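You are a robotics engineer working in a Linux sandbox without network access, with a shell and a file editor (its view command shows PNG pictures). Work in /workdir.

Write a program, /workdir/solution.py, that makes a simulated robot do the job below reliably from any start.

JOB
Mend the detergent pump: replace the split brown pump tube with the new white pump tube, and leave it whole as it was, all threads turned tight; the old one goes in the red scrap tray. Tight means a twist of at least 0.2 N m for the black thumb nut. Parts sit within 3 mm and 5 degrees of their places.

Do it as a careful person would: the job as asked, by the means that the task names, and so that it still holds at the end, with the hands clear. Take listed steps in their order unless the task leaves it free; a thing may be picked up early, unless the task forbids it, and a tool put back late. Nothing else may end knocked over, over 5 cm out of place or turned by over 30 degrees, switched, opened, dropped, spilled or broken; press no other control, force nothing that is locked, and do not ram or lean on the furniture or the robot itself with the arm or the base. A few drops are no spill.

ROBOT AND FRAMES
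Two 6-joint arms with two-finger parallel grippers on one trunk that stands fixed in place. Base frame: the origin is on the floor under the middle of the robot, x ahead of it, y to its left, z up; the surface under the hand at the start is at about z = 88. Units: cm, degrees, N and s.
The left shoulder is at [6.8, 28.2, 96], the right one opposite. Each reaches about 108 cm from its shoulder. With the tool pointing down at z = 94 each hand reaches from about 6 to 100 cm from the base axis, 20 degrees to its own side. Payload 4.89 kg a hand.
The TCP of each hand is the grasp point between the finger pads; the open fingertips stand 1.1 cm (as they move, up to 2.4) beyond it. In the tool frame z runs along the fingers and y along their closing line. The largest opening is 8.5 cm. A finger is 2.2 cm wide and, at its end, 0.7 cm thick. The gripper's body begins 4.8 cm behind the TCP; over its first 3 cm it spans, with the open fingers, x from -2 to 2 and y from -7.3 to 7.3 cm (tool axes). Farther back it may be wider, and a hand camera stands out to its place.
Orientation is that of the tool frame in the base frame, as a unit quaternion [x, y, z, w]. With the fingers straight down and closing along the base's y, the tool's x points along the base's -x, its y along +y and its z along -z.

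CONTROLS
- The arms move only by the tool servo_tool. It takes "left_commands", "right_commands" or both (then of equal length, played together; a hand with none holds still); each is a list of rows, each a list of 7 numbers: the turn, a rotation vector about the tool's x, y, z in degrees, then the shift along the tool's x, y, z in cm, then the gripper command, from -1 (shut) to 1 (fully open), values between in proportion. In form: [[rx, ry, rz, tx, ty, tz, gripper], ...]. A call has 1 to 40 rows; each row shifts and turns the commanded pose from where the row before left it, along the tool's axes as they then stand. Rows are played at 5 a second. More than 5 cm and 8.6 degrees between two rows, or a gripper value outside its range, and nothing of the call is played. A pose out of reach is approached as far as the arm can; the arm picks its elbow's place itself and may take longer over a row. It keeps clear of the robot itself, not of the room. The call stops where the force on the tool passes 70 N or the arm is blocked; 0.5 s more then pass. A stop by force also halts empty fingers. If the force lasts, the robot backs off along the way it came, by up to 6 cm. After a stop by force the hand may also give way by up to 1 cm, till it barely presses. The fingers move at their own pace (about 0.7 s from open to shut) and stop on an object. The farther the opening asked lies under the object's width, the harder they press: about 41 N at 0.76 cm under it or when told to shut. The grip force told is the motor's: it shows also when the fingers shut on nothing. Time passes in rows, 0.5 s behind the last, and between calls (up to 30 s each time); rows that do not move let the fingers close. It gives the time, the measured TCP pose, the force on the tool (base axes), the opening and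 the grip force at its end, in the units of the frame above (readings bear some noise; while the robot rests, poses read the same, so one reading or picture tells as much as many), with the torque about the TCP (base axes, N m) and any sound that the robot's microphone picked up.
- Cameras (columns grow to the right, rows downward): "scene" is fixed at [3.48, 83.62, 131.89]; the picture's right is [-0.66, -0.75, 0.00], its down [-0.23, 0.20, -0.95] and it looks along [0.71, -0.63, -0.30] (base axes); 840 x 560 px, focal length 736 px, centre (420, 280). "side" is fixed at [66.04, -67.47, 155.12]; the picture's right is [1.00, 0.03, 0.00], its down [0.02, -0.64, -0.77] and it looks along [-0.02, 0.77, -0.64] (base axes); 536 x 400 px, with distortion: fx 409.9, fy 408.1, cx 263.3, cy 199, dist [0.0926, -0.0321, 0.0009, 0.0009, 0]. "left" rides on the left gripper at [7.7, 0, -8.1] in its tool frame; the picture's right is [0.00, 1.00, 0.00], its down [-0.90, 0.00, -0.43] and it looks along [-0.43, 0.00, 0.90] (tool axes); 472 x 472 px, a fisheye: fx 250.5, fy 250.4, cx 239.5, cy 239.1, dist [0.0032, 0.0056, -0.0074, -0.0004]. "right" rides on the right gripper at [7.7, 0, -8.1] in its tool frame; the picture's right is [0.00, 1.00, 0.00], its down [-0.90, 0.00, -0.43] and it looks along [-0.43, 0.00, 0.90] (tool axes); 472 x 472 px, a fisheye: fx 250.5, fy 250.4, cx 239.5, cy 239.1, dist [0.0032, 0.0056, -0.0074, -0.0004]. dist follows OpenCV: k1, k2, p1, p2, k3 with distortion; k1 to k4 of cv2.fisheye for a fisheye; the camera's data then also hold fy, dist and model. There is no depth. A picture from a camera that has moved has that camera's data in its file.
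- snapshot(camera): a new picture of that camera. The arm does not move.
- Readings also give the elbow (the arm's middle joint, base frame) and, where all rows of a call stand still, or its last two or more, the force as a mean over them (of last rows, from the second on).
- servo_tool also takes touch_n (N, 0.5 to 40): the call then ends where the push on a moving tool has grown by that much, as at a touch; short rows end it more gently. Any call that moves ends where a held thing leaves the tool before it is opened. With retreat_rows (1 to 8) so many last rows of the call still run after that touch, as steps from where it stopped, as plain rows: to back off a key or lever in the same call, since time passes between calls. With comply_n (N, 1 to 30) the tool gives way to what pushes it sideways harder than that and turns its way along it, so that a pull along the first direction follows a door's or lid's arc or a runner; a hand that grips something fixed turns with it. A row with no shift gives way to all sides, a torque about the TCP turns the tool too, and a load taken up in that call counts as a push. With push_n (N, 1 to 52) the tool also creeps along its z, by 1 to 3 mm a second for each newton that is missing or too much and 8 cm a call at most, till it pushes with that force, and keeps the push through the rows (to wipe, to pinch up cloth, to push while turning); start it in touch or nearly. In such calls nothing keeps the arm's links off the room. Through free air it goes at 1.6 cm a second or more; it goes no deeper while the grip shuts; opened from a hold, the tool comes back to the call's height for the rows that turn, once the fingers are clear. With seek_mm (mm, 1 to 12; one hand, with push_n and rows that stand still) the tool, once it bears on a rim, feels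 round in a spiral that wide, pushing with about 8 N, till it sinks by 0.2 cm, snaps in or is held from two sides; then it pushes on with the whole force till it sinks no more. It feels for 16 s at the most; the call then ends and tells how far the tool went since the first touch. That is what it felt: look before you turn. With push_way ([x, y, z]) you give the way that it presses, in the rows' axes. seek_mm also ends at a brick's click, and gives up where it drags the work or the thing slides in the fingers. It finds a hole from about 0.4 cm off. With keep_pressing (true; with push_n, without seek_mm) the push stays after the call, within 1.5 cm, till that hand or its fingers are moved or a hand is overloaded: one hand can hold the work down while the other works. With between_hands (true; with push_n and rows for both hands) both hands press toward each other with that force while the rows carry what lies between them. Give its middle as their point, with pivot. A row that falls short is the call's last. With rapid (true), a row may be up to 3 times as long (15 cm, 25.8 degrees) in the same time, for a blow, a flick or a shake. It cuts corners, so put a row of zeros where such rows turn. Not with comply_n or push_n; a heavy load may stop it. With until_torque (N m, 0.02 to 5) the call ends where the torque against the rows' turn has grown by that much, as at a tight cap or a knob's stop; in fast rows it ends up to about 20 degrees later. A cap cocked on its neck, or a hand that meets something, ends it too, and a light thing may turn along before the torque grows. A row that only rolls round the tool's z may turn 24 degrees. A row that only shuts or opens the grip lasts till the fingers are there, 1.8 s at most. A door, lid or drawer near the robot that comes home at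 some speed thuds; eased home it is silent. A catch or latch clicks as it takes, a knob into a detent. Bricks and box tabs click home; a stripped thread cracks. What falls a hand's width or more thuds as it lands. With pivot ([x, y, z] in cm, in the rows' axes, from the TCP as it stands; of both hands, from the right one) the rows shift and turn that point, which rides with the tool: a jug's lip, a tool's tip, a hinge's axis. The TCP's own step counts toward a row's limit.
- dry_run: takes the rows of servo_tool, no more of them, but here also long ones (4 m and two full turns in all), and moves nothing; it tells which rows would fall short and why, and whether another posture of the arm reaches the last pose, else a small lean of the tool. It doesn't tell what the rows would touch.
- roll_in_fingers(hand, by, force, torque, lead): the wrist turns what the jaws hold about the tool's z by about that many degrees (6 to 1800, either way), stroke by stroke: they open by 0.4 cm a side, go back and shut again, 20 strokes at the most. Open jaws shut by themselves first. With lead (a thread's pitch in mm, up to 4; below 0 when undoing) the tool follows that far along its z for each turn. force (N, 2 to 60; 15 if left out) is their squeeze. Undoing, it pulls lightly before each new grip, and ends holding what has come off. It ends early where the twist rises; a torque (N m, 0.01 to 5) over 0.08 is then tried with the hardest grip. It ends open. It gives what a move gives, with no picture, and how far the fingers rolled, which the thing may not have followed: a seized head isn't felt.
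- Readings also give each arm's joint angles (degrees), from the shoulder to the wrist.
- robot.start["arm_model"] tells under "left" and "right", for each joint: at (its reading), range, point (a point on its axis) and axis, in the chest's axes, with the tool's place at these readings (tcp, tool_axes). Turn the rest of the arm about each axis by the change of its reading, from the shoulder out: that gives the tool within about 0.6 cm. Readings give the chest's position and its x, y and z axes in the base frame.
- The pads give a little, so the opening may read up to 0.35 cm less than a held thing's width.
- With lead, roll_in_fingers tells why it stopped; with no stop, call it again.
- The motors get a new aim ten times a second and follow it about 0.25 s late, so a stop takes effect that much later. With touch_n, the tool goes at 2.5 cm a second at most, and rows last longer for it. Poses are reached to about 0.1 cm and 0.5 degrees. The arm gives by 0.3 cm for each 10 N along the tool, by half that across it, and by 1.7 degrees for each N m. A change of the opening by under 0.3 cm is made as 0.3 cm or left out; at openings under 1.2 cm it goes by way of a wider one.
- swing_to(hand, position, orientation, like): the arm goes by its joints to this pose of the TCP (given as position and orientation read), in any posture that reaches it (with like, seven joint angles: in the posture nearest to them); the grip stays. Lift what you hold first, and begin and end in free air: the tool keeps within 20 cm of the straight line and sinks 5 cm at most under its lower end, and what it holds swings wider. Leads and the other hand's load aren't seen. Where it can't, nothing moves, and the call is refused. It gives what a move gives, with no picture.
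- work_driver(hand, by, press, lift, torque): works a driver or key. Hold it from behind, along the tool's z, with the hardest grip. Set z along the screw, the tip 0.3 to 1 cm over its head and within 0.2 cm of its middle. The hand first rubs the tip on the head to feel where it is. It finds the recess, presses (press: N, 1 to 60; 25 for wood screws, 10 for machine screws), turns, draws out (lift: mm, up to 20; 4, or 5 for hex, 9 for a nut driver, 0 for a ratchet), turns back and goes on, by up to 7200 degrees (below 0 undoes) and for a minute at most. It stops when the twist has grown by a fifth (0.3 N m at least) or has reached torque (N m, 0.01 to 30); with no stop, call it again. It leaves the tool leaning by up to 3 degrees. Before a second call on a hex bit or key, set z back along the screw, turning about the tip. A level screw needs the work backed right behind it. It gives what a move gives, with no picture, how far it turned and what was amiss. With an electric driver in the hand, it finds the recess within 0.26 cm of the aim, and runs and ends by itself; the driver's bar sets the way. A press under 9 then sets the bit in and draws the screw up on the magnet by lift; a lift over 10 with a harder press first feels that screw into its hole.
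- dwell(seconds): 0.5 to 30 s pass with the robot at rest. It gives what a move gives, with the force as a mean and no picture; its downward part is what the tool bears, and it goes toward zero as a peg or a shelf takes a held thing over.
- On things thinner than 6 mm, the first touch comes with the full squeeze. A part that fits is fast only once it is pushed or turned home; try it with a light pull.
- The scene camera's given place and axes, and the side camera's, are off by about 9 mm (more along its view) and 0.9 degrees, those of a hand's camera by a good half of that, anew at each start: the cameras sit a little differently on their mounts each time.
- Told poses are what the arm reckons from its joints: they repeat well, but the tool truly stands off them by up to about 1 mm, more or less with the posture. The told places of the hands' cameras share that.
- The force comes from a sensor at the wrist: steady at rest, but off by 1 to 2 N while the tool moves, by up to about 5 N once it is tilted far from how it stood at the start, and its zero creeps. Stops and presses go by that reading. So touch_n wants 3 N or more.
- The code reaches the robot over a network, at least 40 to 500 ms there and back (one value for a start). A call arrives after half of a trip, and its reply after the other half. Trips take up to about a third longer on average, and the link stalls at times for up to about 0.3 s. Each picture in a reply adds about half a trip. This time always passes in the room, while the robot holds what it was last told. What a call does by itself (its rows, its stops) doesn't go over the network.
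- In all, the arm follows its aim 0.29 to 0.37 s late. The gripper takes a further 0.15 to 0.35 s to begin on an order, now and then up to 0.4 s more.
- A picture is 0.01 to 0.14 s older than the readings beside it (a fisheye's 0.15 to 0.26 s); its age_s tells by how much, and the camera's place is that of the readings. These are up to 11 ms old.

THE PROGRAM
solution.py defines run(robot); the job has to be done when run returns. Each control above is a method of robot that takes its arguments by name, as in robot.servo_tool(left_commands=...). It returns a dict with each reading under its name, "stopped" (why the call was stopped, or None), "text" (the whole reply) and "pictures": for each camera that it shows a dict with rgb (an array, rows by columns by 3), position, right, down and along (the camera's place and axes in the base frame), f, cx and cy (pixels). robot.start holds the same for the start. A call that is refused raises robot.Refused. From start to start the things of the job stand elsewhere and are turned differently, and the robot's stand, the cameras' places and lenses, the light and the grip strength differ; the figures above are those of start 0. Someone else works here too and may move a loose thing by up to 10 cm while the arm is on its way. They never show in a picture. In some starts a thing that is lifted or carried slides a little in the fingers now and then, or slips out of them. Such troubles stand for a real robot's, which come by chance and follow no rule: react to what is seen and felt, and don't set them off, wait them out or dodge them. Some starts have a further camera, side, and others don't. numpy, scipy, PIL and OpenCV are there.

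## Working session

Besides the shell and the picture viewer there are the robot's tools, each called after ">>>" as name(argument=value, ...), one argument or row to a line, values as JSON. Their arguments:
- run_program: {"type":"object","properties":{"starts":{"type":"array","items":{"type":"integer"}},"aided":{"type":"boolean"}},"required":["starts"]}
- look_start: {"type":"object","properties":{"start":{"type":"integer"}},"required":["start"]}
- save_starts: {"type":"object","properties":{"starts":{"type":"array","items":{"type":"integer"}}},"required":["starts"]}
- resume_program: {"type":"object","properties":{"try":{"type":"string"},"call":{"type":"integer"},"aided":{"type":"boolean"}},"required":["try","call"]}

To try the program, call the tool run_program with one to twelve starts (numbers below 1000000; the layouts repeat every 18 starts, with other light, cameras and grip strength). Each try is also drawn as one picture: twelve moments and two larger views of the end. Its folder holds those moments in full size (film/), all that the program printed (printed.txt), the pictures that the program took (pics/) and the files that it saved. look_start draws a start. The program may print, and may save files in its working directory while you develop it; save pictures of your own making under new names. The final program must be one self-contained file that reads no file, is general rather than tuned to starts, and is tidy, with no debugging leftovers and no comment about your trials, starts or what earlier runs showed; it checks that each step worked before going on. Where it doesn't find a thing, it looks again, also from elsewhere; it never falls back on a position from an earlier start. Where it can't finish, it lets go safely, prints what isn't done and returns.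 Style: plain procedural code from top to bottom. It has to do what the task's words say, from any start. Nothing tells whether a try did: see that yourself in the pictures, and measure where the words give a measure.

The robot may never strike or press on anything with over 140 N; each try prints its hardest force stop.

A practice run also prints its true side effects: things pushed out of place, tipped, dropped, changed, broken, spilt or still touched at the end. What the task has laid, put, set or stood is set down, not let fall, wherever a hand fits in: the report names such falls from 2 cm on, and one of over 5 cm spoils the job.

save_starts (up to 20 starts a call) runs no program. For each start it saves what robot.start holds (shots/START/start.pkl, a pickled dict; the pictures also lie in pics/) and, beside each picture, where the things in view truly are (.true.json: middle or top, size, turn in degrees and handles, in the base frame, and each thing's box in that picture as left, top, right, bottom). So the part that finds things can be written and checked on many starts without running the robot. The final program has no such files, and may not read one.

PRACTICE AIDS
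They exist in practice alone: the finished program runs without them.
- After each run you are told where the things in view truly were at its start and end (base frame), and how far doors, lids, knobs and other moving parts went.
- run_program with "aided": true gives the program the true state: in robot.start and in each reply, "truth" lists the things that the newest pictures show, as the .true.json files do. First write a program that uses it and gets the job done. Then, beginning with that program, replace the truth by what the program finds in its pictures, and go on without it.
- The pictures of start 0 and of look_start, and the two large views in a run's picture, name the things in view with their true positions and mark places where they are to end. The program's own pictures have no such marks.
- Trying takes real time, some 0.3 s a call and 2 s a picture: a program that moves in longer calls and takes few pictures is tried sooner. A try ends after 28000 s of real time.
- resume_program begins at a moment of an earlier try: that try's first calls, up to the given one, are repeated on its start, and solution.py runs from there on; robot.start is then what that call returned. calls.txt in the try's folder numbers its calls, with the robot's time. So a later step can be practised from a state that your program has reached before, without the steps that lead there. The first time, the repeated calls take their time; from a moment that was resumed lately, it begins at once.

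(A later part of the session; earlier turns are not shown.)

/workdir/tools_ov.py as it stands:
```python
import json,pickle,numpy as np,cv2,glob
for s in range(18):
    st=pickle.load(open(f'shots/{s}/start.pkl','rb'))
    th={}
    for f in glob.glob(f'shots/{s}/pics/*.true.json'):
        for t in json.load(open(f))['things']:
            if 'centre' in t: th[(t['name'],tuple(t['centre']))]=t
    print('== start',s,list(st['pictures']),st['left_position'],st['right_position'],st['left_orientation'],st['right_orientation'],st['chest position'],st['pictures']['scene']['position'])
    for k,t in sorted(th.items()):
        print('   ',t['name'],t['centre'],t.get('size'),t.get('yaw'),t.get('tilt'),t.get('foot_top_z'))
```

View /workdir/pics/ov0.png

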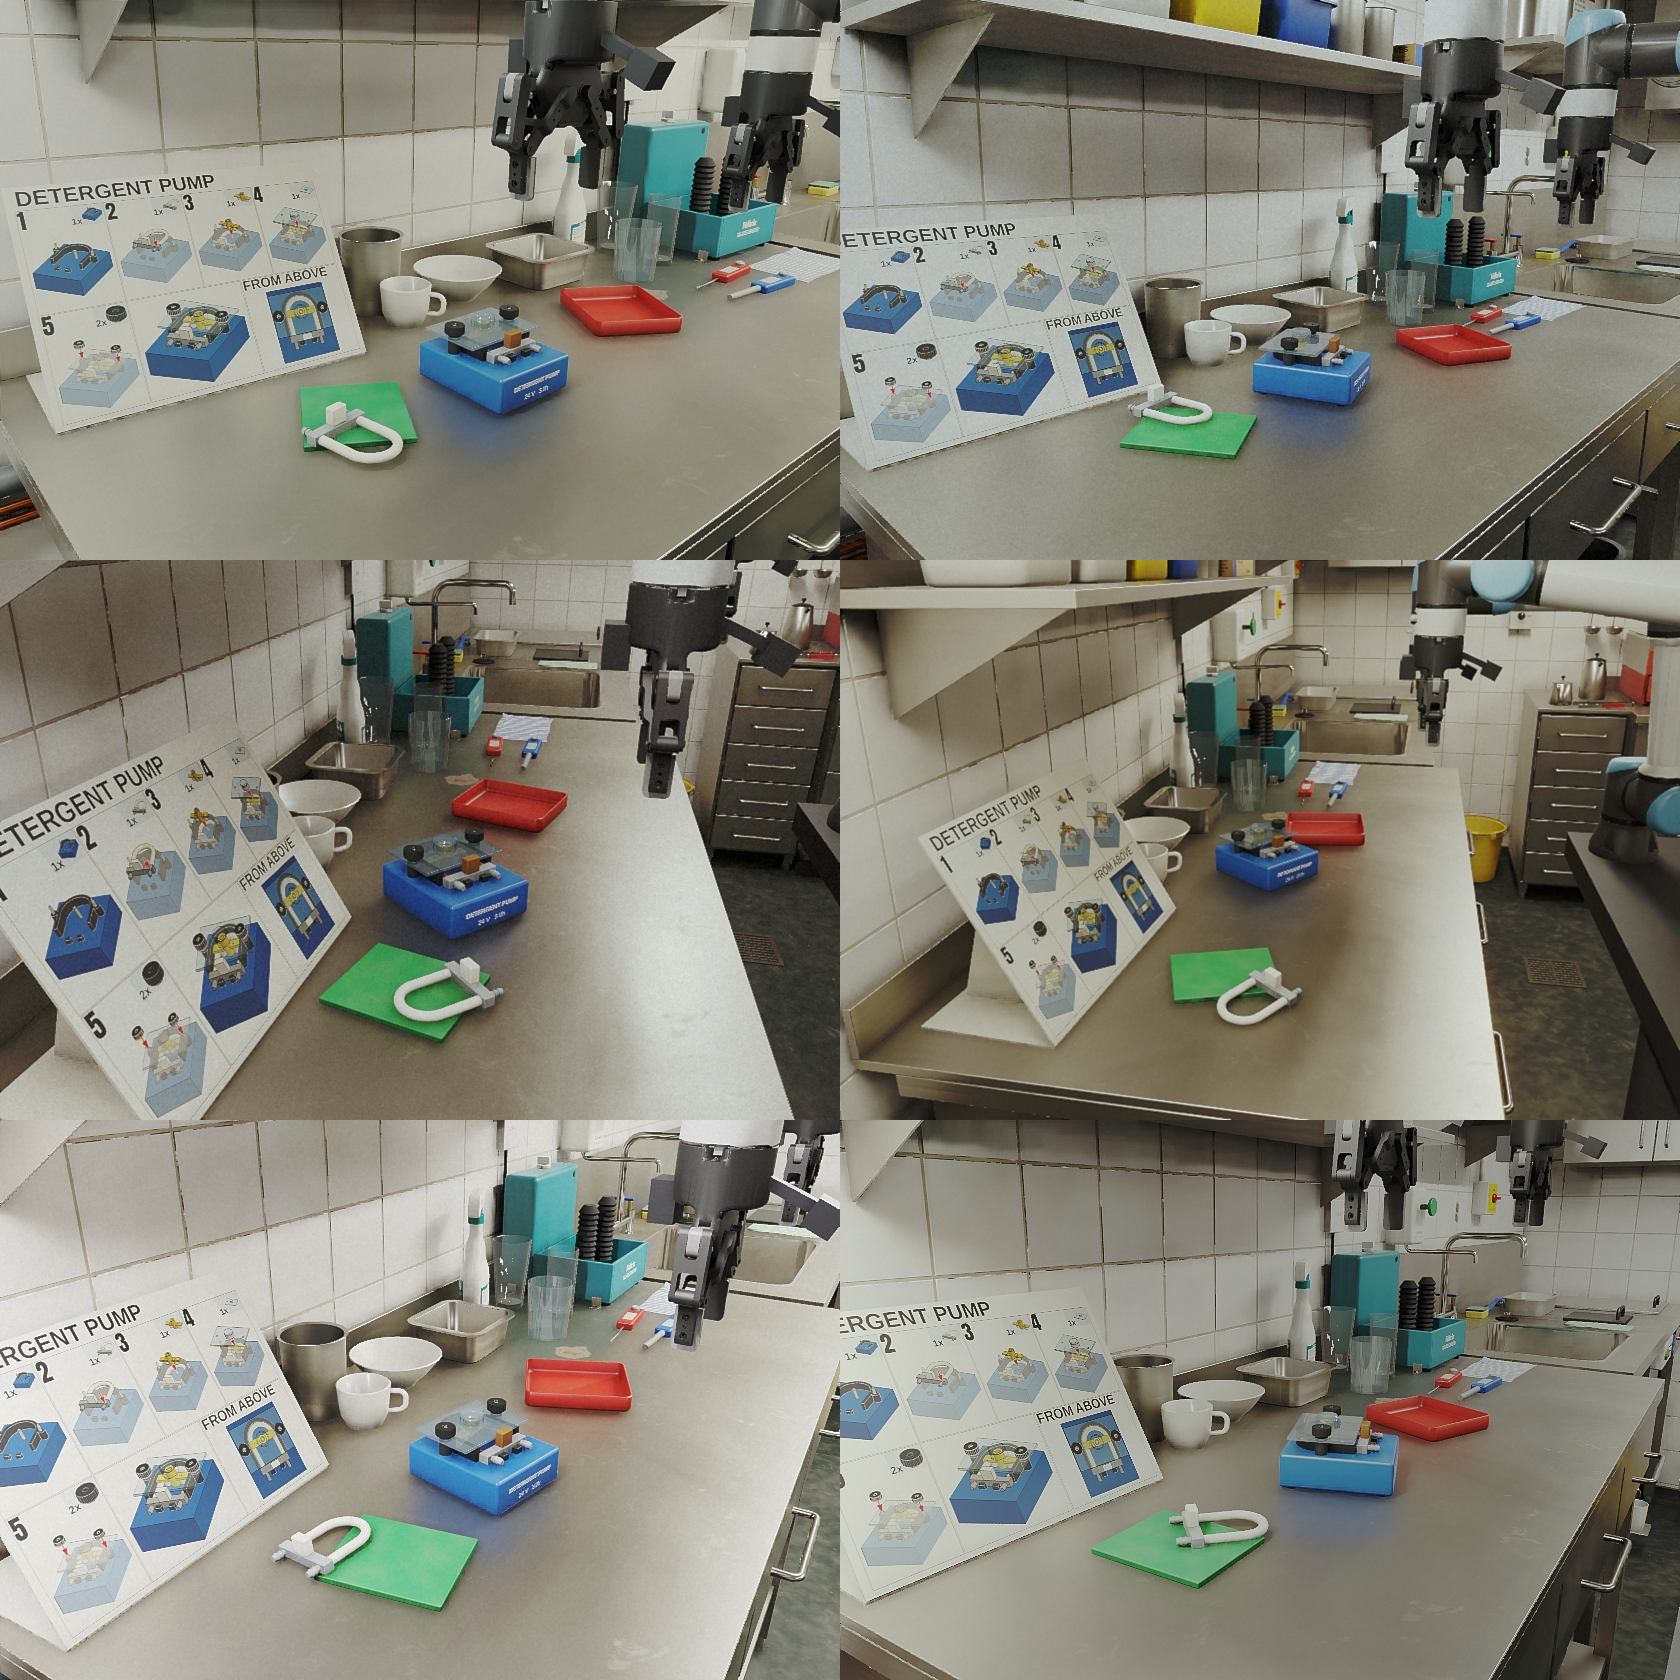

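View /workdir/pics/ov1.png

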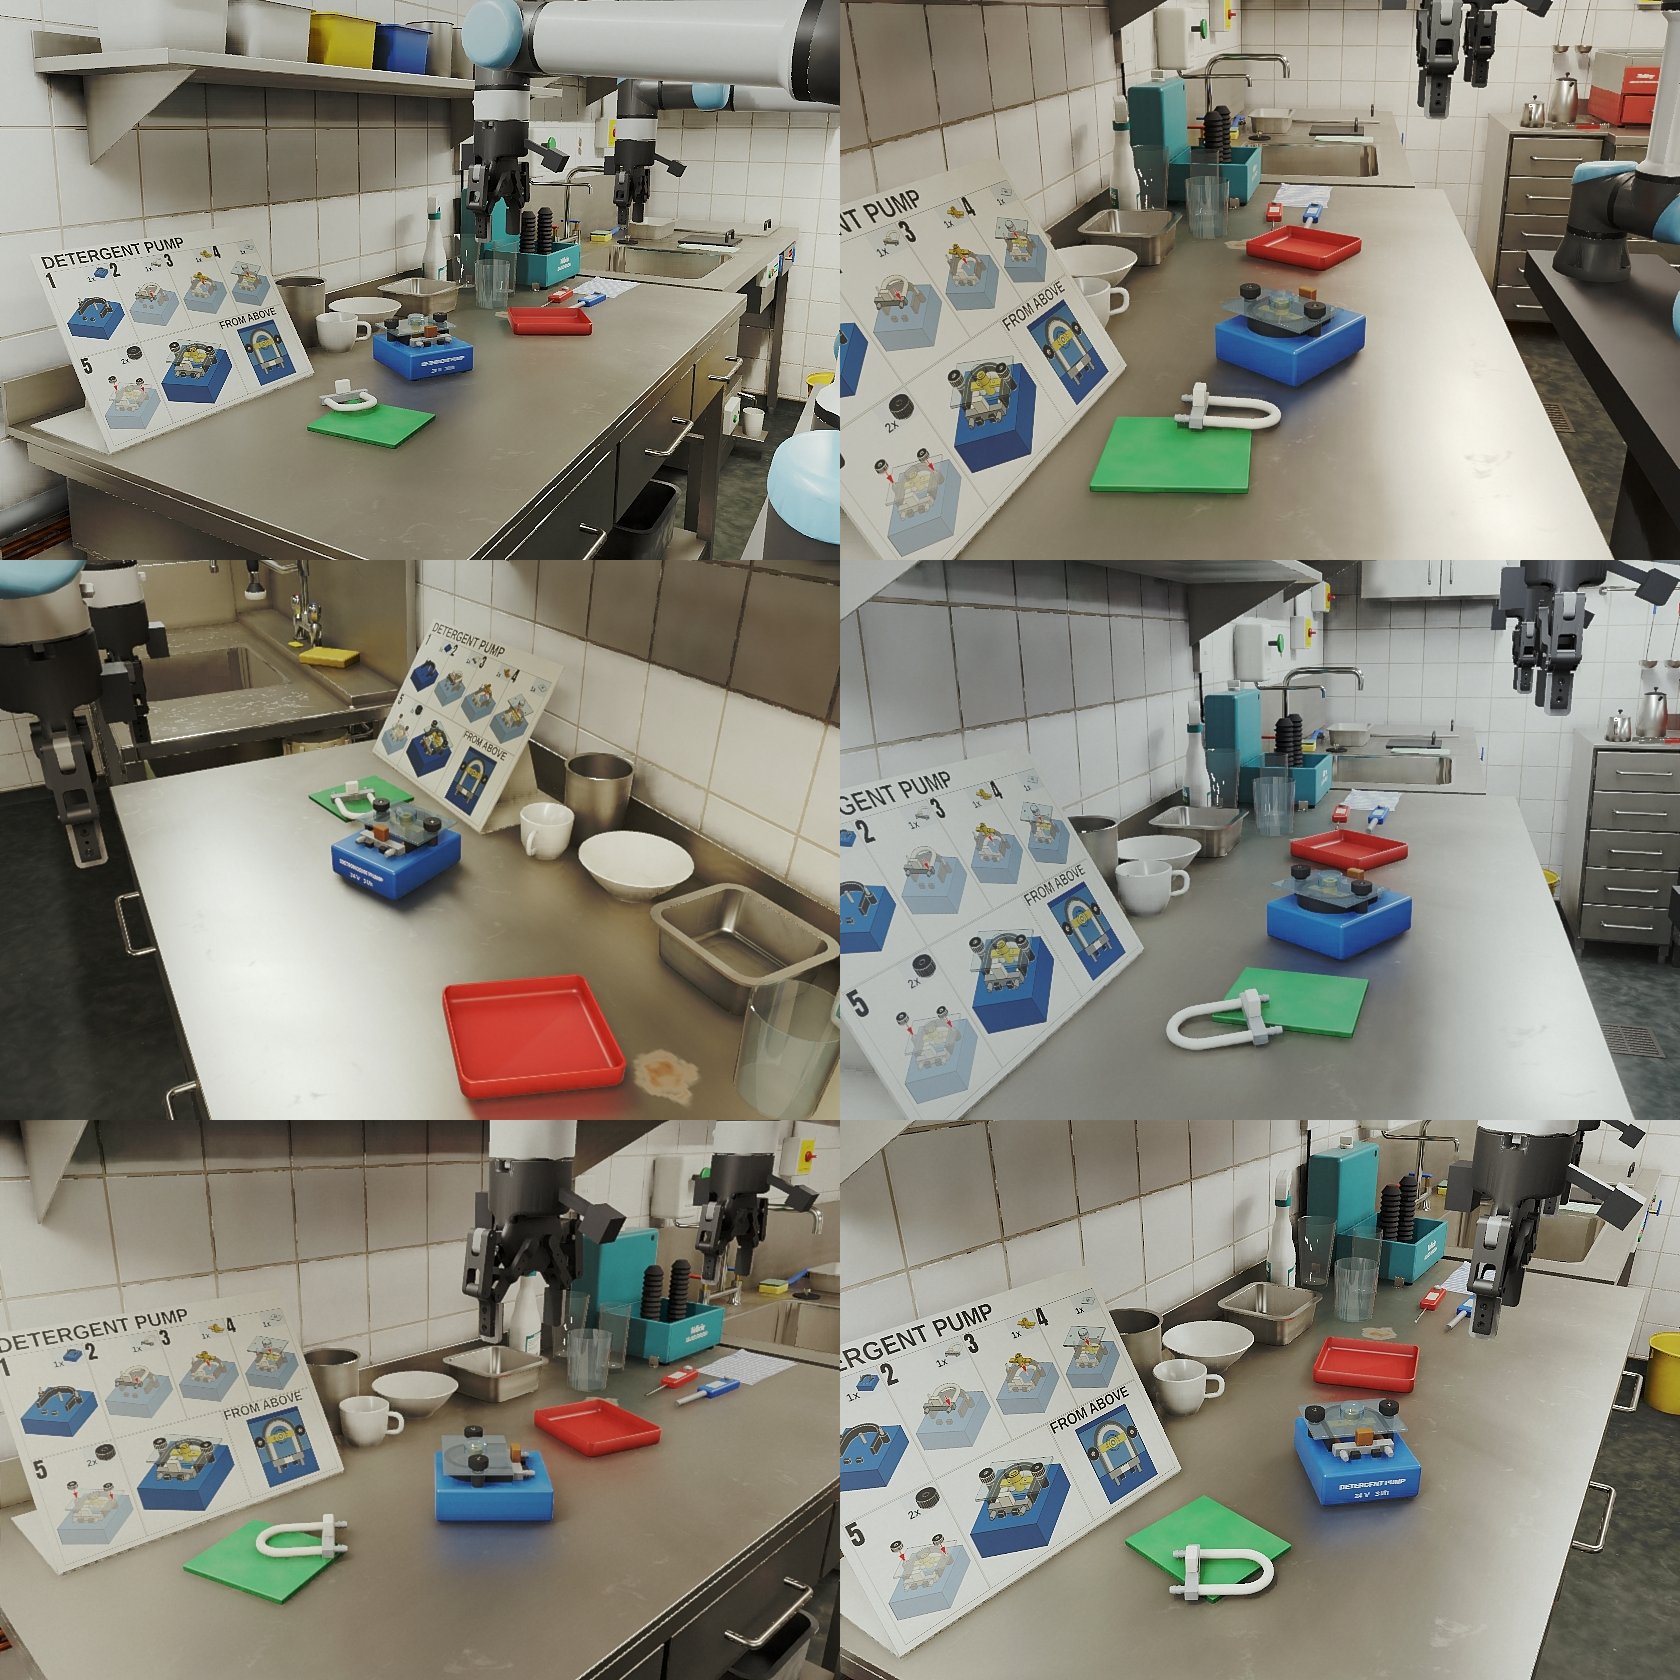

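View /workdir/pics/ov2.png

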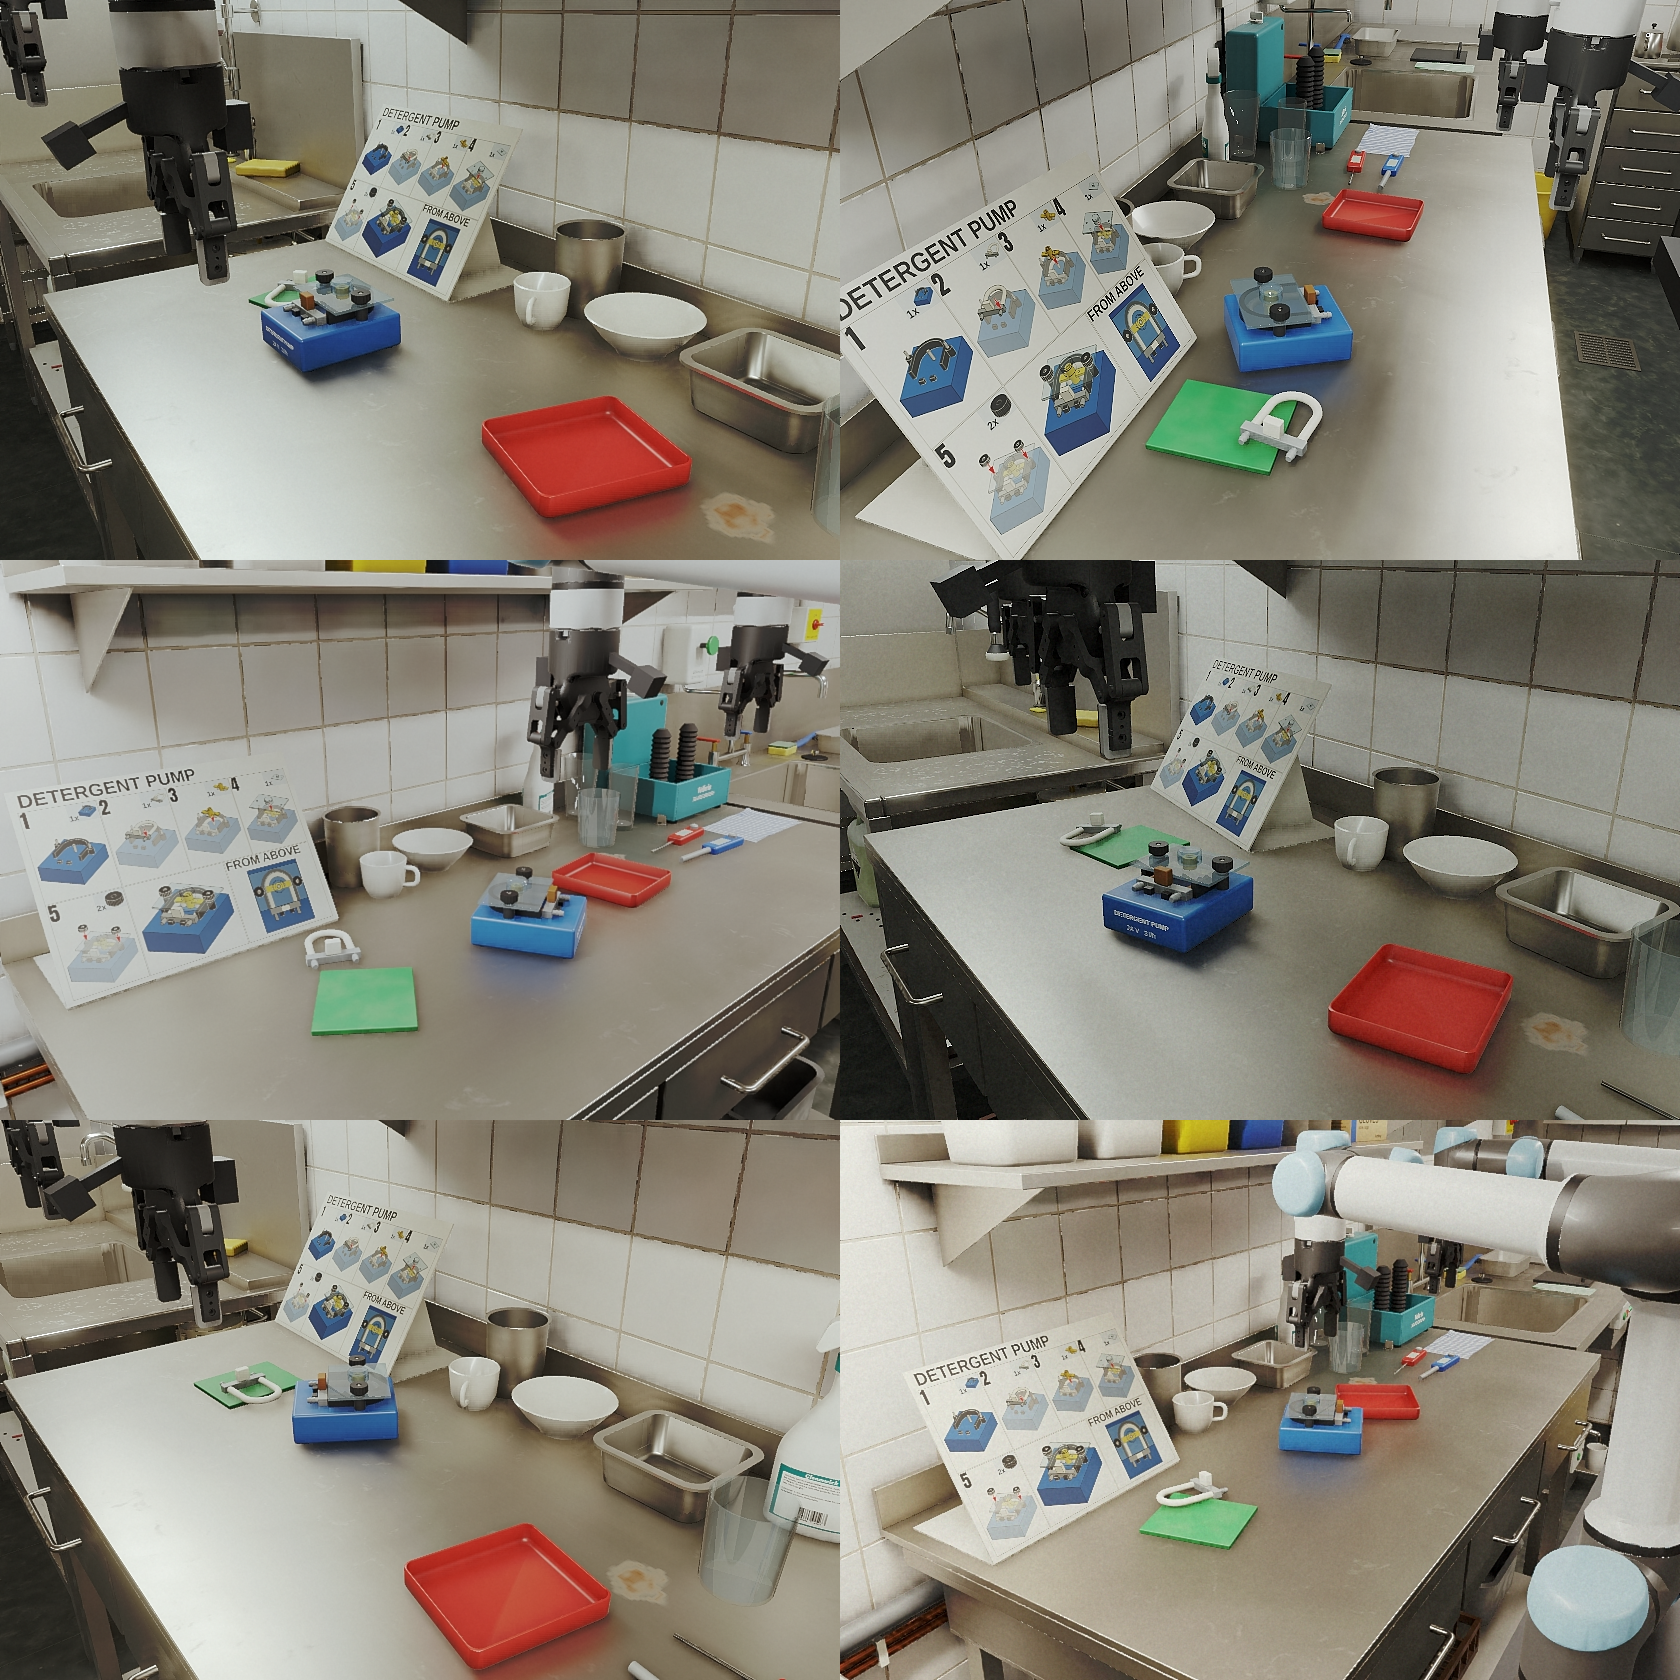

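```bash
cd /workdir; python3 - <<'E'
import cv2,numpy as np
a=cv2.imread('shots/13/pics/000_scene.png')[170:560,0:380]
b=cv2.imread('shots/0/pics/000_scene.png')[170:440,0:380]
cv2.imwrite('pics/card.png',np.vstack([cv2.resize(b,None,fx=4,fy=4,interpolation=cv2.INTER_CUBIC)]))
ims=[]
for s,(x,y) in {0:(495,355),2:(455,315),11:(515,330),15:(340,330),7:(450,330),4:(485,340)}.items():
    ims.append(cv2.resize(cv2.imread(f'shots/{s}/pics/000_scene.png')[y-65:y+65,x-85:x+85],None,fx=4,fy=4,interpolation=cv2.INTER_CUBIC))
cv2.imwrite('pics/pump.png',np.vstack([np.hstack(ims[i:i+2]) for i in (0,2,4)]))
E
```

```text
(no output)
```

View /workdir/pics/card.png

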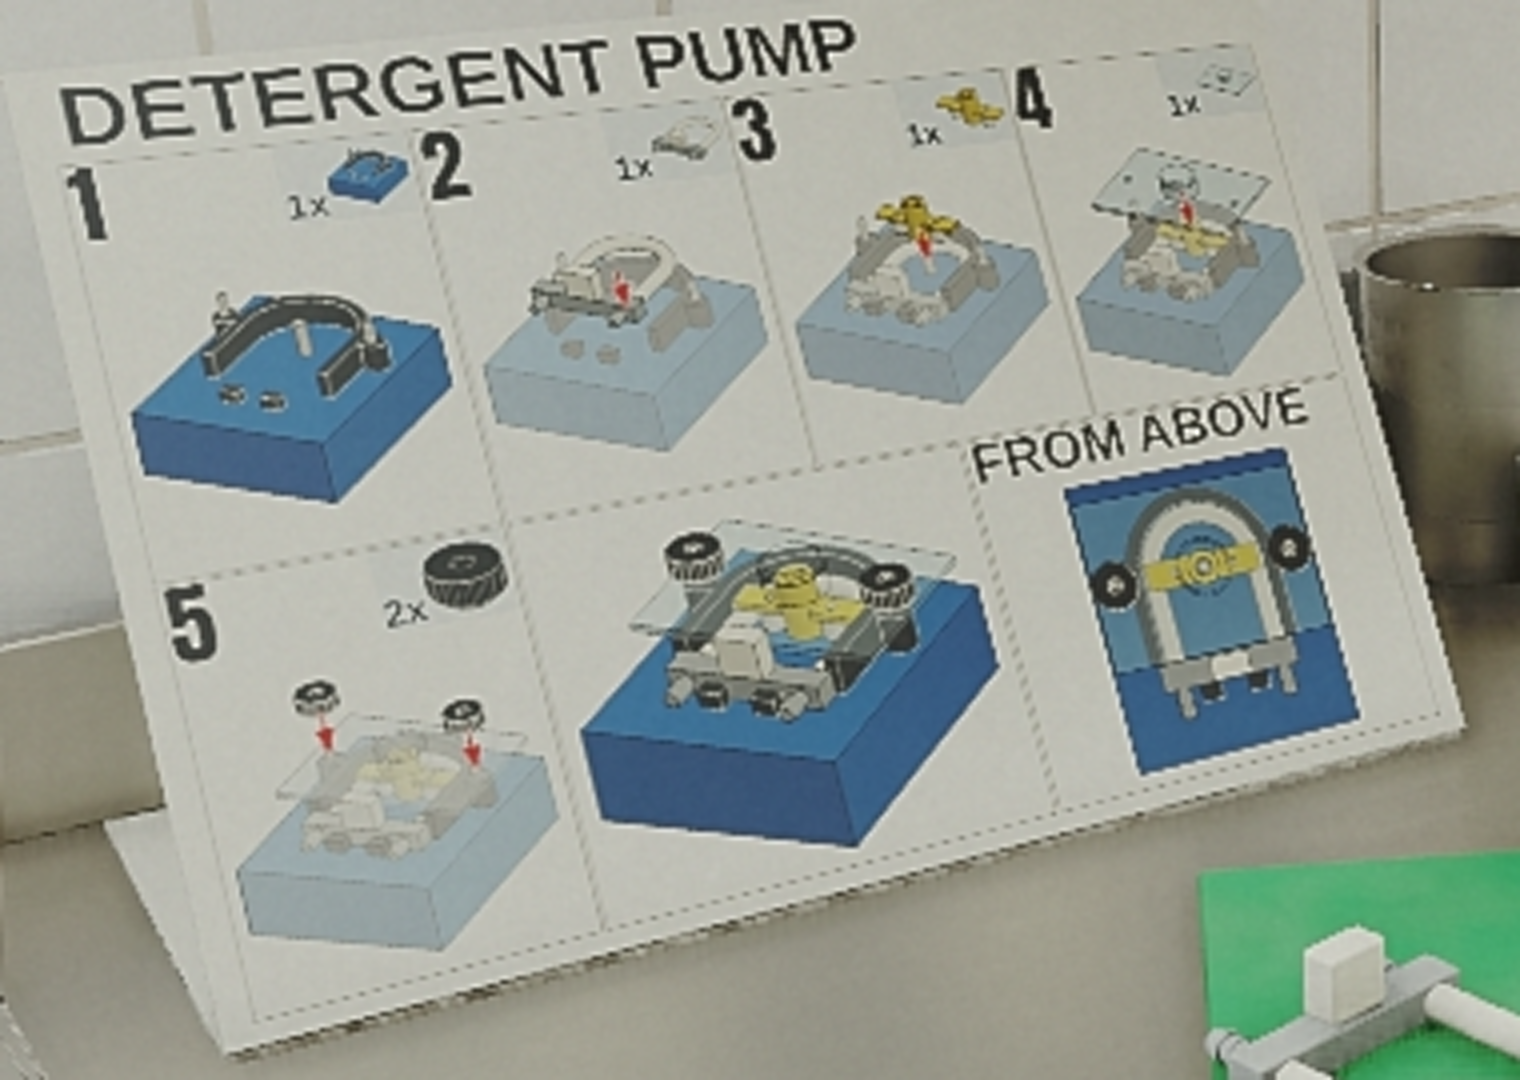

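View /workdir/pics/pump.png

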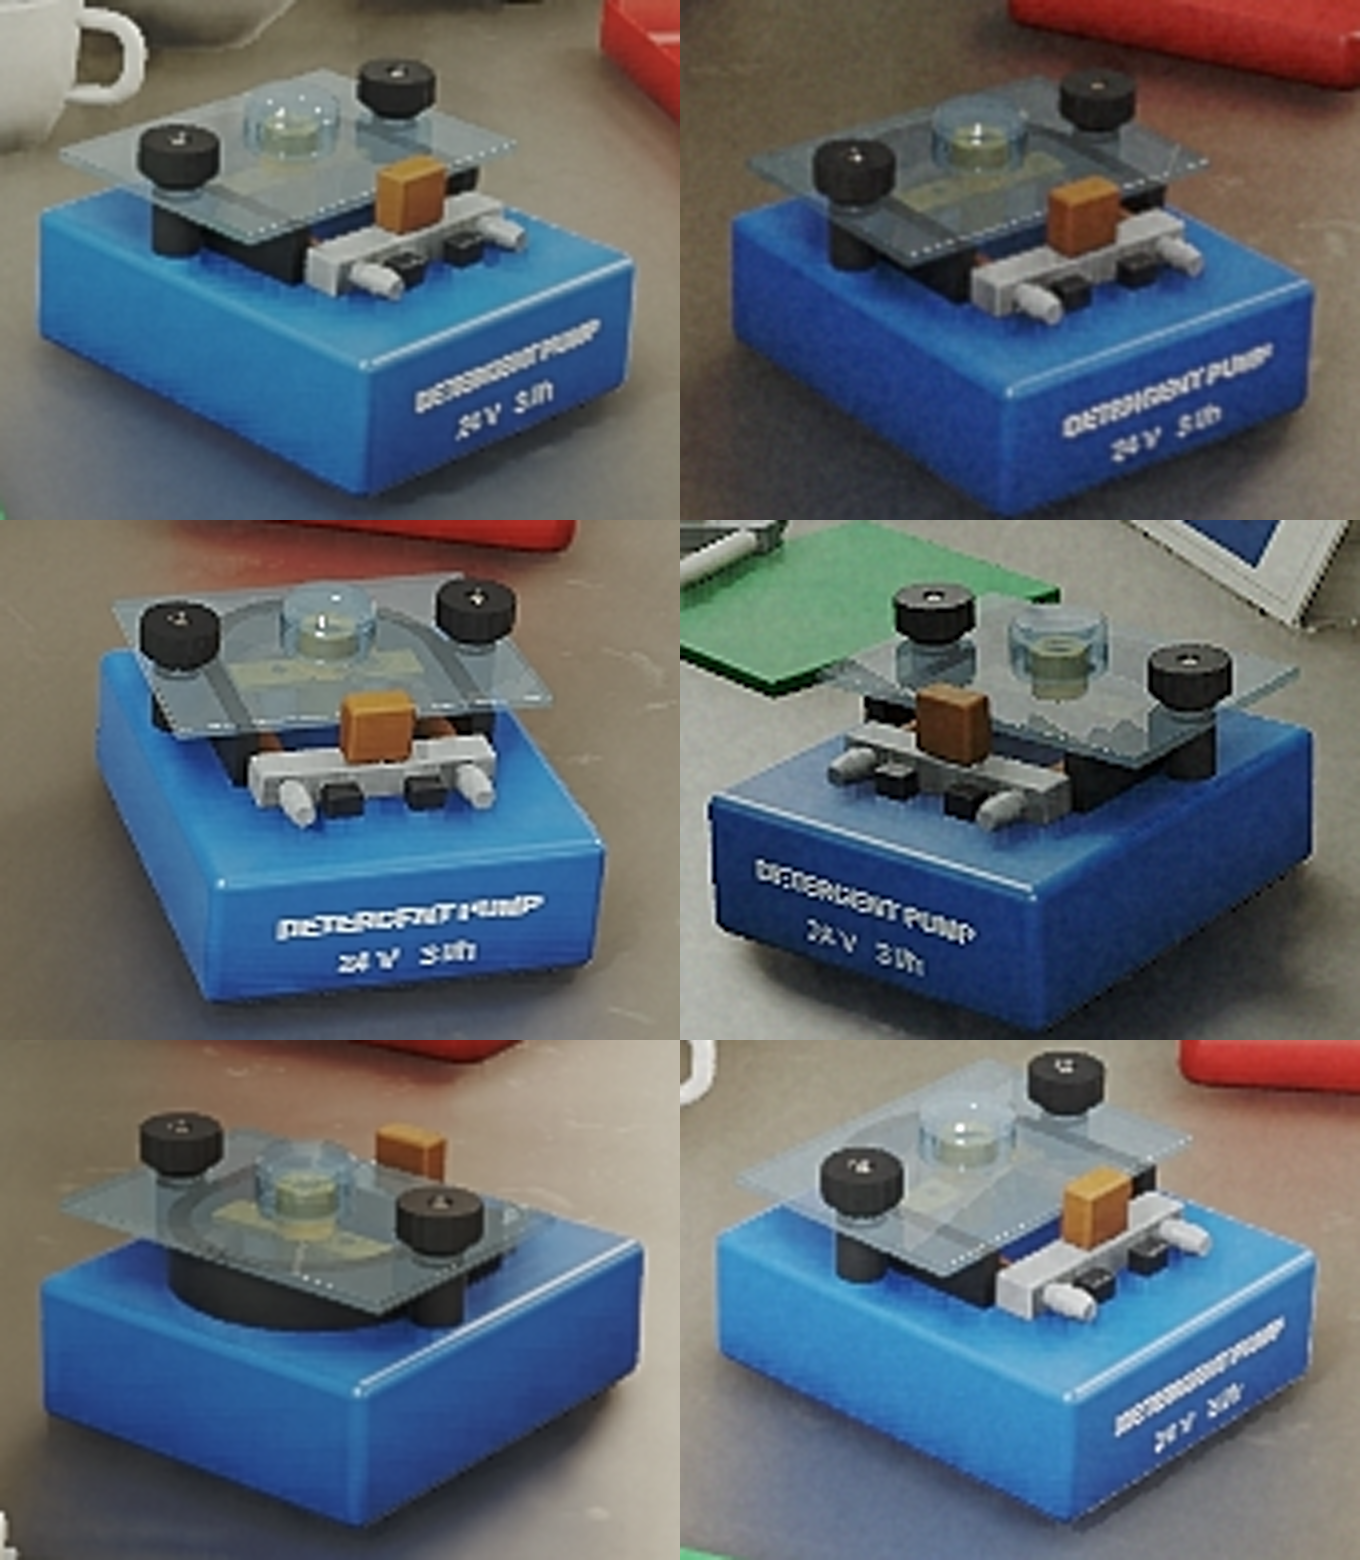

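```bash
mkdir -p /workdir/dev; cd /workdir; mv tools_ov.py dev/; cat > dev/base.py <<'E'
import numpy as np, cv2, pickle, time
from scipy.spatial.transform import Rotation as Rot

def down(yaw, pitch=0.0):
    return Rot.from_euler('z', yaw, degrees=True) * Rot.from_quat([0, 1, 0, 0]) * Rot.from_euler('y', pitch, degrees=True)

class S: pass
def init(robot):
    S.r = robot; S.last = robot.start; S.grip = {'left': 1.0, 'right': 1.0}; S.n = 0; S.log=[]
    for h in S.grip:
        if robot.start[h+'_grip_force']>1: S.grip[h]=-1.0
        else: S.grip[h]=min(1.0,robot.start[h+'_opening']/4.25-1)
def pose(h):
    return np.array(S.last[h + '_position'], float), Rot.from_quat(S.last[h + '_orientation'])
def rows_to(p0, R0, p1, R1, g, step=4.0, turn=8.0):
    rv = (R0.inv() * R1).as_rotvec()
    n = max(1, int(np.ceil(max(np.linalg.norm(p1 - p0) / step, np.degrees(np.linalg.norm(rv)) / turn))))
    out = []
    for i in range(n):
        R = R0 * Rot.from_rotvec(rv * i / n)
        out.append([*np.degrees(rv / n), *R.inv().apply((p1 - p0) / n), g])
    return [[float(v) for v in r] for r in out]
def call(name, show=True, **kw):
    t=time.time()
    r = getattr(S.r, name)(**kw)
    if 'left_position' in r: S.last = r
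    if show: print('>>', name, {k:v for k,v in kw.items() if 'commands' not in k}, 'pics', list(r.get('pictures',{})), 'dt %.1f'%(time.time()-t)); print(r['text'] if show=='full' else brief(r))
    return r
def brief(r):
    L=[l for l in r['text'].split('\n') if not any(l.startswith(k) for k in ('chest','left_elbow','right_elbow',S.other))]
    return '   '+' | '.join(L)
S.other='right_'
def go(h, p, R=None, g=None, step=4.0, show=True, **kw):
    p0, R0 = pose(h)
    if R is None: R = R0
    if g is not None: S.grip[h] = g
    rows = rows_to(p0, R0, np.array(p, float), R, S.grip[h], step)
    for i in range(0, len(rows), 40):
        r = call('servo_tool', show=show, **{h + '_commands': rows[i:i + 40]}, **kw)
    return r
def gcmd(w): return float(np.clip(w/4.25-1,-1,1))
def grip(h,g,n=1,**kw):
    S.grip[h]=g
    return call('servo_tool', **{h + '_commands': [[0,0,0,0,0,0,g]]*n}, **kw)
def snap(cam, tag=''):
    r = S.r.snapshot(camera=cam)
    S.log.append(dict(tag=tag,cam=cam,pic=r['pictures'][cam],reading={k:v for k,v in S.last.items() if k not in('pictures',)},truth=r.get('truth')))
    pickle.dump(S.log,open('log.pkl','wb'))
    return r
def truth(name, r=None):
    return [t for t in (r or S.r.start)['truth'] if t['name']==name and 'centre' in t]
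E
cat > dev/e1.py <<'E'
def run(robot):
    init(robot)
    print(robot.start['truth'])
    c=np.array(truth('clear pump cover')[0]['centre'])
    r=go('left',[60,16,115],down(0),show='full')
    print(r.keys())
    r=snap('left','a'); print(r.keys()); print(r['text'])
    for p,R in [((c[0]-2,c[1],104),down(0)),((c[0]+4,c[1],103),down(0,25)),((c[0],c[1],102),down(90)),((c[0],c[1],102),down(-90)),((c[0]-6,c[1],102),down(0,-15))]:
        go('left',p,R); snap('left')
    go('left',[62,30,112],down(0)); snap('left')
    go('left',[66,40,100],down(0)); snap('left')
    go('left',[66,40,96],down(0),g=-1); snap('left')
    go('left',[66,40,96],down(90),g=0); snap('left')
    go('left',[72,45,104],down(0,-35),g=1); snap('left')
    go('left',[60,30,115],down(0,-60),g=1); snap('left')
    go('left',[50,30,118],down(0),g=1)
E
cat dev/base.py dev/e1.py > solution.py
```

```text
(no output)
```

>>> run_program(
  starts=[0],
  aided=true,
)

```text
start 0: the program ran to its end; ended at 33 s after 25 calls; force stops 0; side effects: none; picture: runs/002_start0/film.png
truly, at the start (base frame, cm): detergent pump middle [68.1, 15.8, 92.5], turned -89.0 degrees; new white pump tube middle [64.7, 39.8, 90.5], turned 101.0 degrees; pump rotor middle [70.3, 15.8, 94.8], turned -89.0 degrees; clear pump cover middle [70.3, 15.8, 96.3], turned -89.0 degrees; black thumb nut middle [70.2, 21.0, 96.3], turned -89.0 degrees; black thumb nut middle [70.4, 10.6, 96.3], turned -89.0 degrees; split brown pump tube middle [69.0, 15.8, 94.9], turned -89.0 degrees; red scrap tray top [72.9, -19.1, 88.4], turned -120.0 degrees; red scrap tray middle [72.9, -19.1, 89.4], turned -120.0 degrees; spoon drawer middle [49.6, -10.0, 73.7], slid to 0.0 (shut 0.0, open 36.8); spares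 board middle [71.7, 35.9, 88.4], turned -119.0 degrees
truly, at the end (base frame, cm): detergent pump middle [68.1, 15.8, 92.5], turned -89.0 degrees; new white pump tube middle [64.7, 39.8, 90.5], turned 101.0 degrees; pump rotor middle [70.3, 15.8, 94.8], turned -89.0 degrees; clear pump cover middle [70.3, 15.8, 96.3], turned -89.0 degrees; black thumb nut middle [70.2, 21.0, 96.3], turned -89.0 degrees; black thumb nut middle [70.4, 10.6, 96.3], turned -89.0 degrees; split brown pump tube middle [69.0, 15.8, 94.9], turned -89.0 degrees; red scrap tray top [72.9, -19.1, 88.4], turned -120.0 degrees; spares board middle [71.7, 35.9, 88.4], turned -119.0 degrees; red scrap tray middle [72.9, -19.1, 89.4], turned -120.0 degrees; spoon drawer middle [49.6, -10.0, 73.7], slid to 0.0 (shut 0.0, open 36.8)
truly, parts that move: spoon drawer slides from 0 (shut) to 368 (open) mm: 0 at the start, 0 to 0 on the way, 0 at the end; fork drawer slides from 0 (shut) to 368 (open) mm: 0 at the start, 0 to 0 on the way, 0 at the end
0.5] | left_wrist_torque: [-0.01, 0.11, -0.01] | left_opening: 8.52 | left_grip_force: 0.0 | left_joint angles: [-1.4, 8.5, 0.0, 84.3, 93.1, 90.0, -1.4] | left joints allow a turn about the tool's z of: [170.0, -170.0]
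>> servo_tool {} pics [] dt 1.2
   clock: 20.0 | left_position: [66.02, 40.07, 100.03] | left_orientation: [0.001, 1.0, 0.0, 0.001] | left_force: [0.2, -1.1, 0.9] | left_wrist_torque: [0.16, 0.02, -0.01] | left_opening: 8.52 | left_grip_force: 0.0 | left_joint angles: [-11.1, 15.6, 0.0, 93.4, 109.1, 90.0, -11.1] | left joints allow a turn about the tool's z of: [160.0, -180.0]
>> servo_tool {} pics [] dt 1.2
   clock: 21.8 | left_position: [65.95, 39.96, 96.03] | left_orientation: [0.0, 1.0, 0.002, -0.003] | left_force: [-0.3, -0.2, 0.3] | left_wrist_torque: [0.03, -0.03, 0.01] | left_opening: 0.0 | left_grip_force: 33.1 | left_joint angles: [-10.9, 17.7, 0.0, 96.7, 114.2, 90.2, -10.8] | left joints allow a turn about the tool's z of: [160.0, -180.0]
>> servo_tool {} pics [] dt 2.3
   clock: 25.0 | left_position: [65.94, 39.98, 96.04] | left_orientation: [0.708, -0.706, 0.001, 0.0] | left_force: [0.4, -0.3, 0.2] | left_wrist_torque: [0.04, 0.05, 0.0] | left_opening: 4.23 | left_grip_force: 0.0 | left_joint angles: [-11.0, 17.5, 0.0, 97.1, 114.7, 89.9, 79.2] | left joints allow a turn about the tool's z of: [250.0, -90.0]
>> servo_tool {} pics [] dt 2.1
   clock: 28.2 | left_position: [72.04, 45.03, 104.0] | left_orientation: [0.0, 0.954, 0.001, 0.301] | left_force: [1.5, -0.5, -0.2] | left_wrist_torque: [0.07, 0.2, 0.07] | left_opening: 8.52 | left_grip_force: 0.0 | left_joint angles: [-18.2, 11.0, 0.0, 108.7, 153.4, 79.7, -15.1] | left joints allow a turn about the tool's z of: [160.0, -190.0]
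>> servo_tool {} pics [] dt 1.4
   clock: 30.4 | left_position: [59.98, 30.04, 114.94] | left_orientation: [-0.001, 0.866, 0.0, 0.501] | left_force: [2.8, 0.4, -0.7] | left_wrist_torque: [0.03, 0.2, -0.04] | left_opening: 8.52 | left_grip_force: 0.0 | left_joint angles: [-2.5, -8.7, 0.0, 128.8, 180.2, 87.9, -1.2] | left joints allow a turn about the tool's z of: [170.0, -170.0]
>> servo_tool {} pics [] dt 1.6
   clock: 32.8 | left_position: [50.04, 30.03, 118.07] | left_orientation: [0.0, 1.0, -0.001, 0.001] | left_force: [-0.2, 0.2, 0.5] | left_wrist_torque: [-0.03, -0.02, -0.01] | left_opening: 8.52 | left_grip_force: 0.0 | left_joint angles: [-1.9, -7.4, 0.0, 91.4, 84.1, 89.9, -1.9] | left joints allow a turn about the tool's z of: [170.0, -170.0]
```

```bash
cd /workdir; ls -R runs/002_start0 | head -80; cat runs/002_start0/calls.txt | cut -c1-200; head -c 6000 runs/002_start0/printed.txt | tail -c 4000
```

```text
runs/002_start0:
calls.txt
film
film.png
log.pkl
pics
printed.txt
solution.py

runs/002_start0/film:
00_0s.png
01_5s.png
02_5s.png
03_11s.png
04_11s.png
05_16s.png
06_16s.png
07_22s.png
08_22s.png
09_28s.png
10_28s.png
11_33s.png

runs/002_start0/pics:
000_left.json
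000_left.png
000_right.json
000_right.png
000_scene.json
000_scene.png
000_side.json
000_side.png
002_left.json
002_left.png
004_left.json
004_left.png
007_left.json
007_left.png
009_left.json
009_left.png
012_left.json
012_left.png
014_left.json
014_left.png
017_left.json
017_left.png
019_left.json
019_left.png
022_left.json
022_left.png
024_left.json
024_left.png
027_left.json
027_left.png
029_left.json
029_left.png
1 1.9 s servo_tool
2 1.9 s snapshot
3 3.5 s servo_tool
4 3.5 s snapshot
5 5.2 s servo_tool
6 5.3 s snapshot
7 8.4 s servo_tool
8 8.5 s snapshot
9 11.2 s servo_tool
10 11.3 s snapshot
11 16.2 s servo_tool
12 16.3 s snapshot
13 18.2 s servo_tool
14 18.3 s snapshot
15 20.0 s servo_tool
16 20.1 s snapshot
17 21.8 s servo_tool
18 21.9 s snapshot
19 25.0 s servo_tool
20 25.1 s snapshot
21 28.2 s servo_tool
22 28.3 s snapshot
23 30.4 s servo_tool
24 30.4 s snapshot
25 32.8 s servo_tool
ng: 8.52
right_grip_force: 0.1
right_joint angles: [25.6, 3.3, 0.0, 86.5, 89.8, 90.1, 25.6]
right_elbow: [7.92, -40.32, 138.4]
left joints allow a turn about the tool's z of: [180.0, -160.0]
chest position: [-0.01, 0.01, 96.0]
chest axes: [[1.0, -0.0001, 0.0001], [0.0001, 1.0, 0.0], [-0.0001, 0.0, 1.0]]
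dict_keys(['stopped', 'text', 'clock', 'left_position', 'left_orientation', 'left_force', 'left_wrist_torque', 'left_opening', 'left_grip_force', 'left_joint angles', 'left_elbow', 'right_position', 'right_orientation', 'right_force', 'right_wrist_torque', 'right_opening', 'right_grip_force', 'right_joint angles', 'right_elbow', "left joints allow a turn about the tool's z of", 'chest position', 'chest axes', 'truth', 'pictures'])
dict_keys(['stopped', 'text', 'taken', 'truth', 'pictures'])
taken
>> servo_tool {} pics [] dt 1.0
   clock: 3.5 | left_position: [68.28, 15.87, 104.05] | left_orientation: [-0.003, 1.0, -0.003, 0.001] | left_force: [-0.8, -0.5, 0.5] | left_wrist_torque: [0.06, -0.11, 0.0] | left_opening: 8.52 | left_grip_force: 0.1 | left_joint angles: [11.2, 24.3, 0.0, 75.3, 99.7, 89.6, 11.5] | left joints allow a turn about the tool's z of: [180.0, -160.0]
>> servo_tool {} pics [] dt 1.1
   clock: 5.2 | left_position: [74.34, 15.82, 102.88] | left_orientation: [0.002, 0.976, 0.0, -0.216] | left_force: [-1.1, 0.4, -0.9] | left_wrist_torque: [-0.05, -0.12, -0.03] | left_opening: 8.52 | left_grip_force: 0.0 | left_joint angles: [9.1, 53.6, 0.0, 25.0, 53.8, 86.2, 8.1] | left joints allow a turn about the tool's z of: [180.0, -160.0]
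>> servo_tool {} pics [] dt 2.1
   clock: 8.4 | left_position: [70.31, 15.84, 102.12] | left_orientation: [0.708, -0.706, -0.001, 0.0] | left_force: [0.0, 0.4, -0.4] | left_wrist_torque: [-0.03, 0.0, -0.01] | left_opening: 8.52 | left_grip_force: 0.0 | left_joint angles: [11.1, 27.6, 0.0, 73.2, 100.7, 90.1, 101.3] | left joints allow a turn about the tool's z of: [270.0, -70.0]
>> servo_tool {} pics [] dt 1.8
   clock: 11.2 | left_position: [70.35, 15.87, 101.95] | left_orientation: [0.991, -0.135, 0.0, 0.001] | left_force: [-0.3, -0.8, -0.3] | left_wrist_torque: [0.1, -0.04, 0.0] | left_opening: 8.52 | left_grip_force: 0.0 | left_joint angles: [10.9, 27.5, 0.0, 73.5, 101.0, 89.9, 175.5] | left hand out of reach, approached as far as the arm can: row 10 (row 10: joint 6 at its end (1 is at the shoulder); short by 0.1 cm and 4.0 degrees) | left joints allow a turn about the tool's z of: [350.0, 0.0]
>> servo_tool {} pics [] dt 3.2
   clock: 16.2 | left_position: [64.24, 15.88, 102.03] | left_orientation: [0.0, 0.992, -0.002, 0.128] | left_force: [0.6, -0.1, 0.1] | left_wrist_torque: [0.03, 0.11, 0.02] | left_opening: 8.52 | left_grip_force: 0.1 | left_joint angles: [13.3, 14.2, 0.0, 97.1, 125.7, 93.2, 12.8] | left joints allow a turn about the tool's z of: [180.0, -160.0]
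>> servo_tool {} pics [] dt 1.5
   clock: 18.2 | left_position: [61.89, 29.95, 112.02] | left_orientation: [0.0, 1.0, 0.0, 0.003] | left_force: [0.6, 0.0, 0.5] | left_wrist_torque: [-0.01, 0.11, -0.01] | left_opening: 8.52 | left_grip_force: 0.0 | left_joint angles: [-1.4, 8.5, 0.0, 84.3, 93.1, 90.0, -1.4] | left joints allow a turn about the tool's z of: [170.0, -170.0]
>> servo_tool {} pics [] dt 1.2
   clock: 20.0 | left_position: [66.02, 40.07, 100.03] | left_orientation: [0.001, 1.0, 0.0, 0.001] | left_force: [0.2, -1.1, 0.9] | left_wrist_torque: [0.16, 0.02, -0.01] | left_opening: 8.52 | left_grip_force: 0.0 | left_joint angles: [-11.1, 15.6, 0.0, 93.4, 109.1, 90.0, -11.1] | left joints allow a turn about the tool's z of: [160.0, -180.0]
>> servo_tool {} pics [] dt 1.2
   clock: 21.8 | left_position: [65.95, 39.96, 96.03] | left_orientation: [0.0, 1.0, 0.002, -0.003] | left_force: [-0.3, -0.2, 0.3] | left_wrist_torque: [0.03, -0.03, 0.01] | left_opening: 0.0 | left_grip_force: 33.1 | left_joint angles: [-10.9, 17.7, 0.0, 96.7, 114.2, 90.2, -10.8] | left joints allow a turn about the tool's z of: [160.0, -180.0]
>> ser
```

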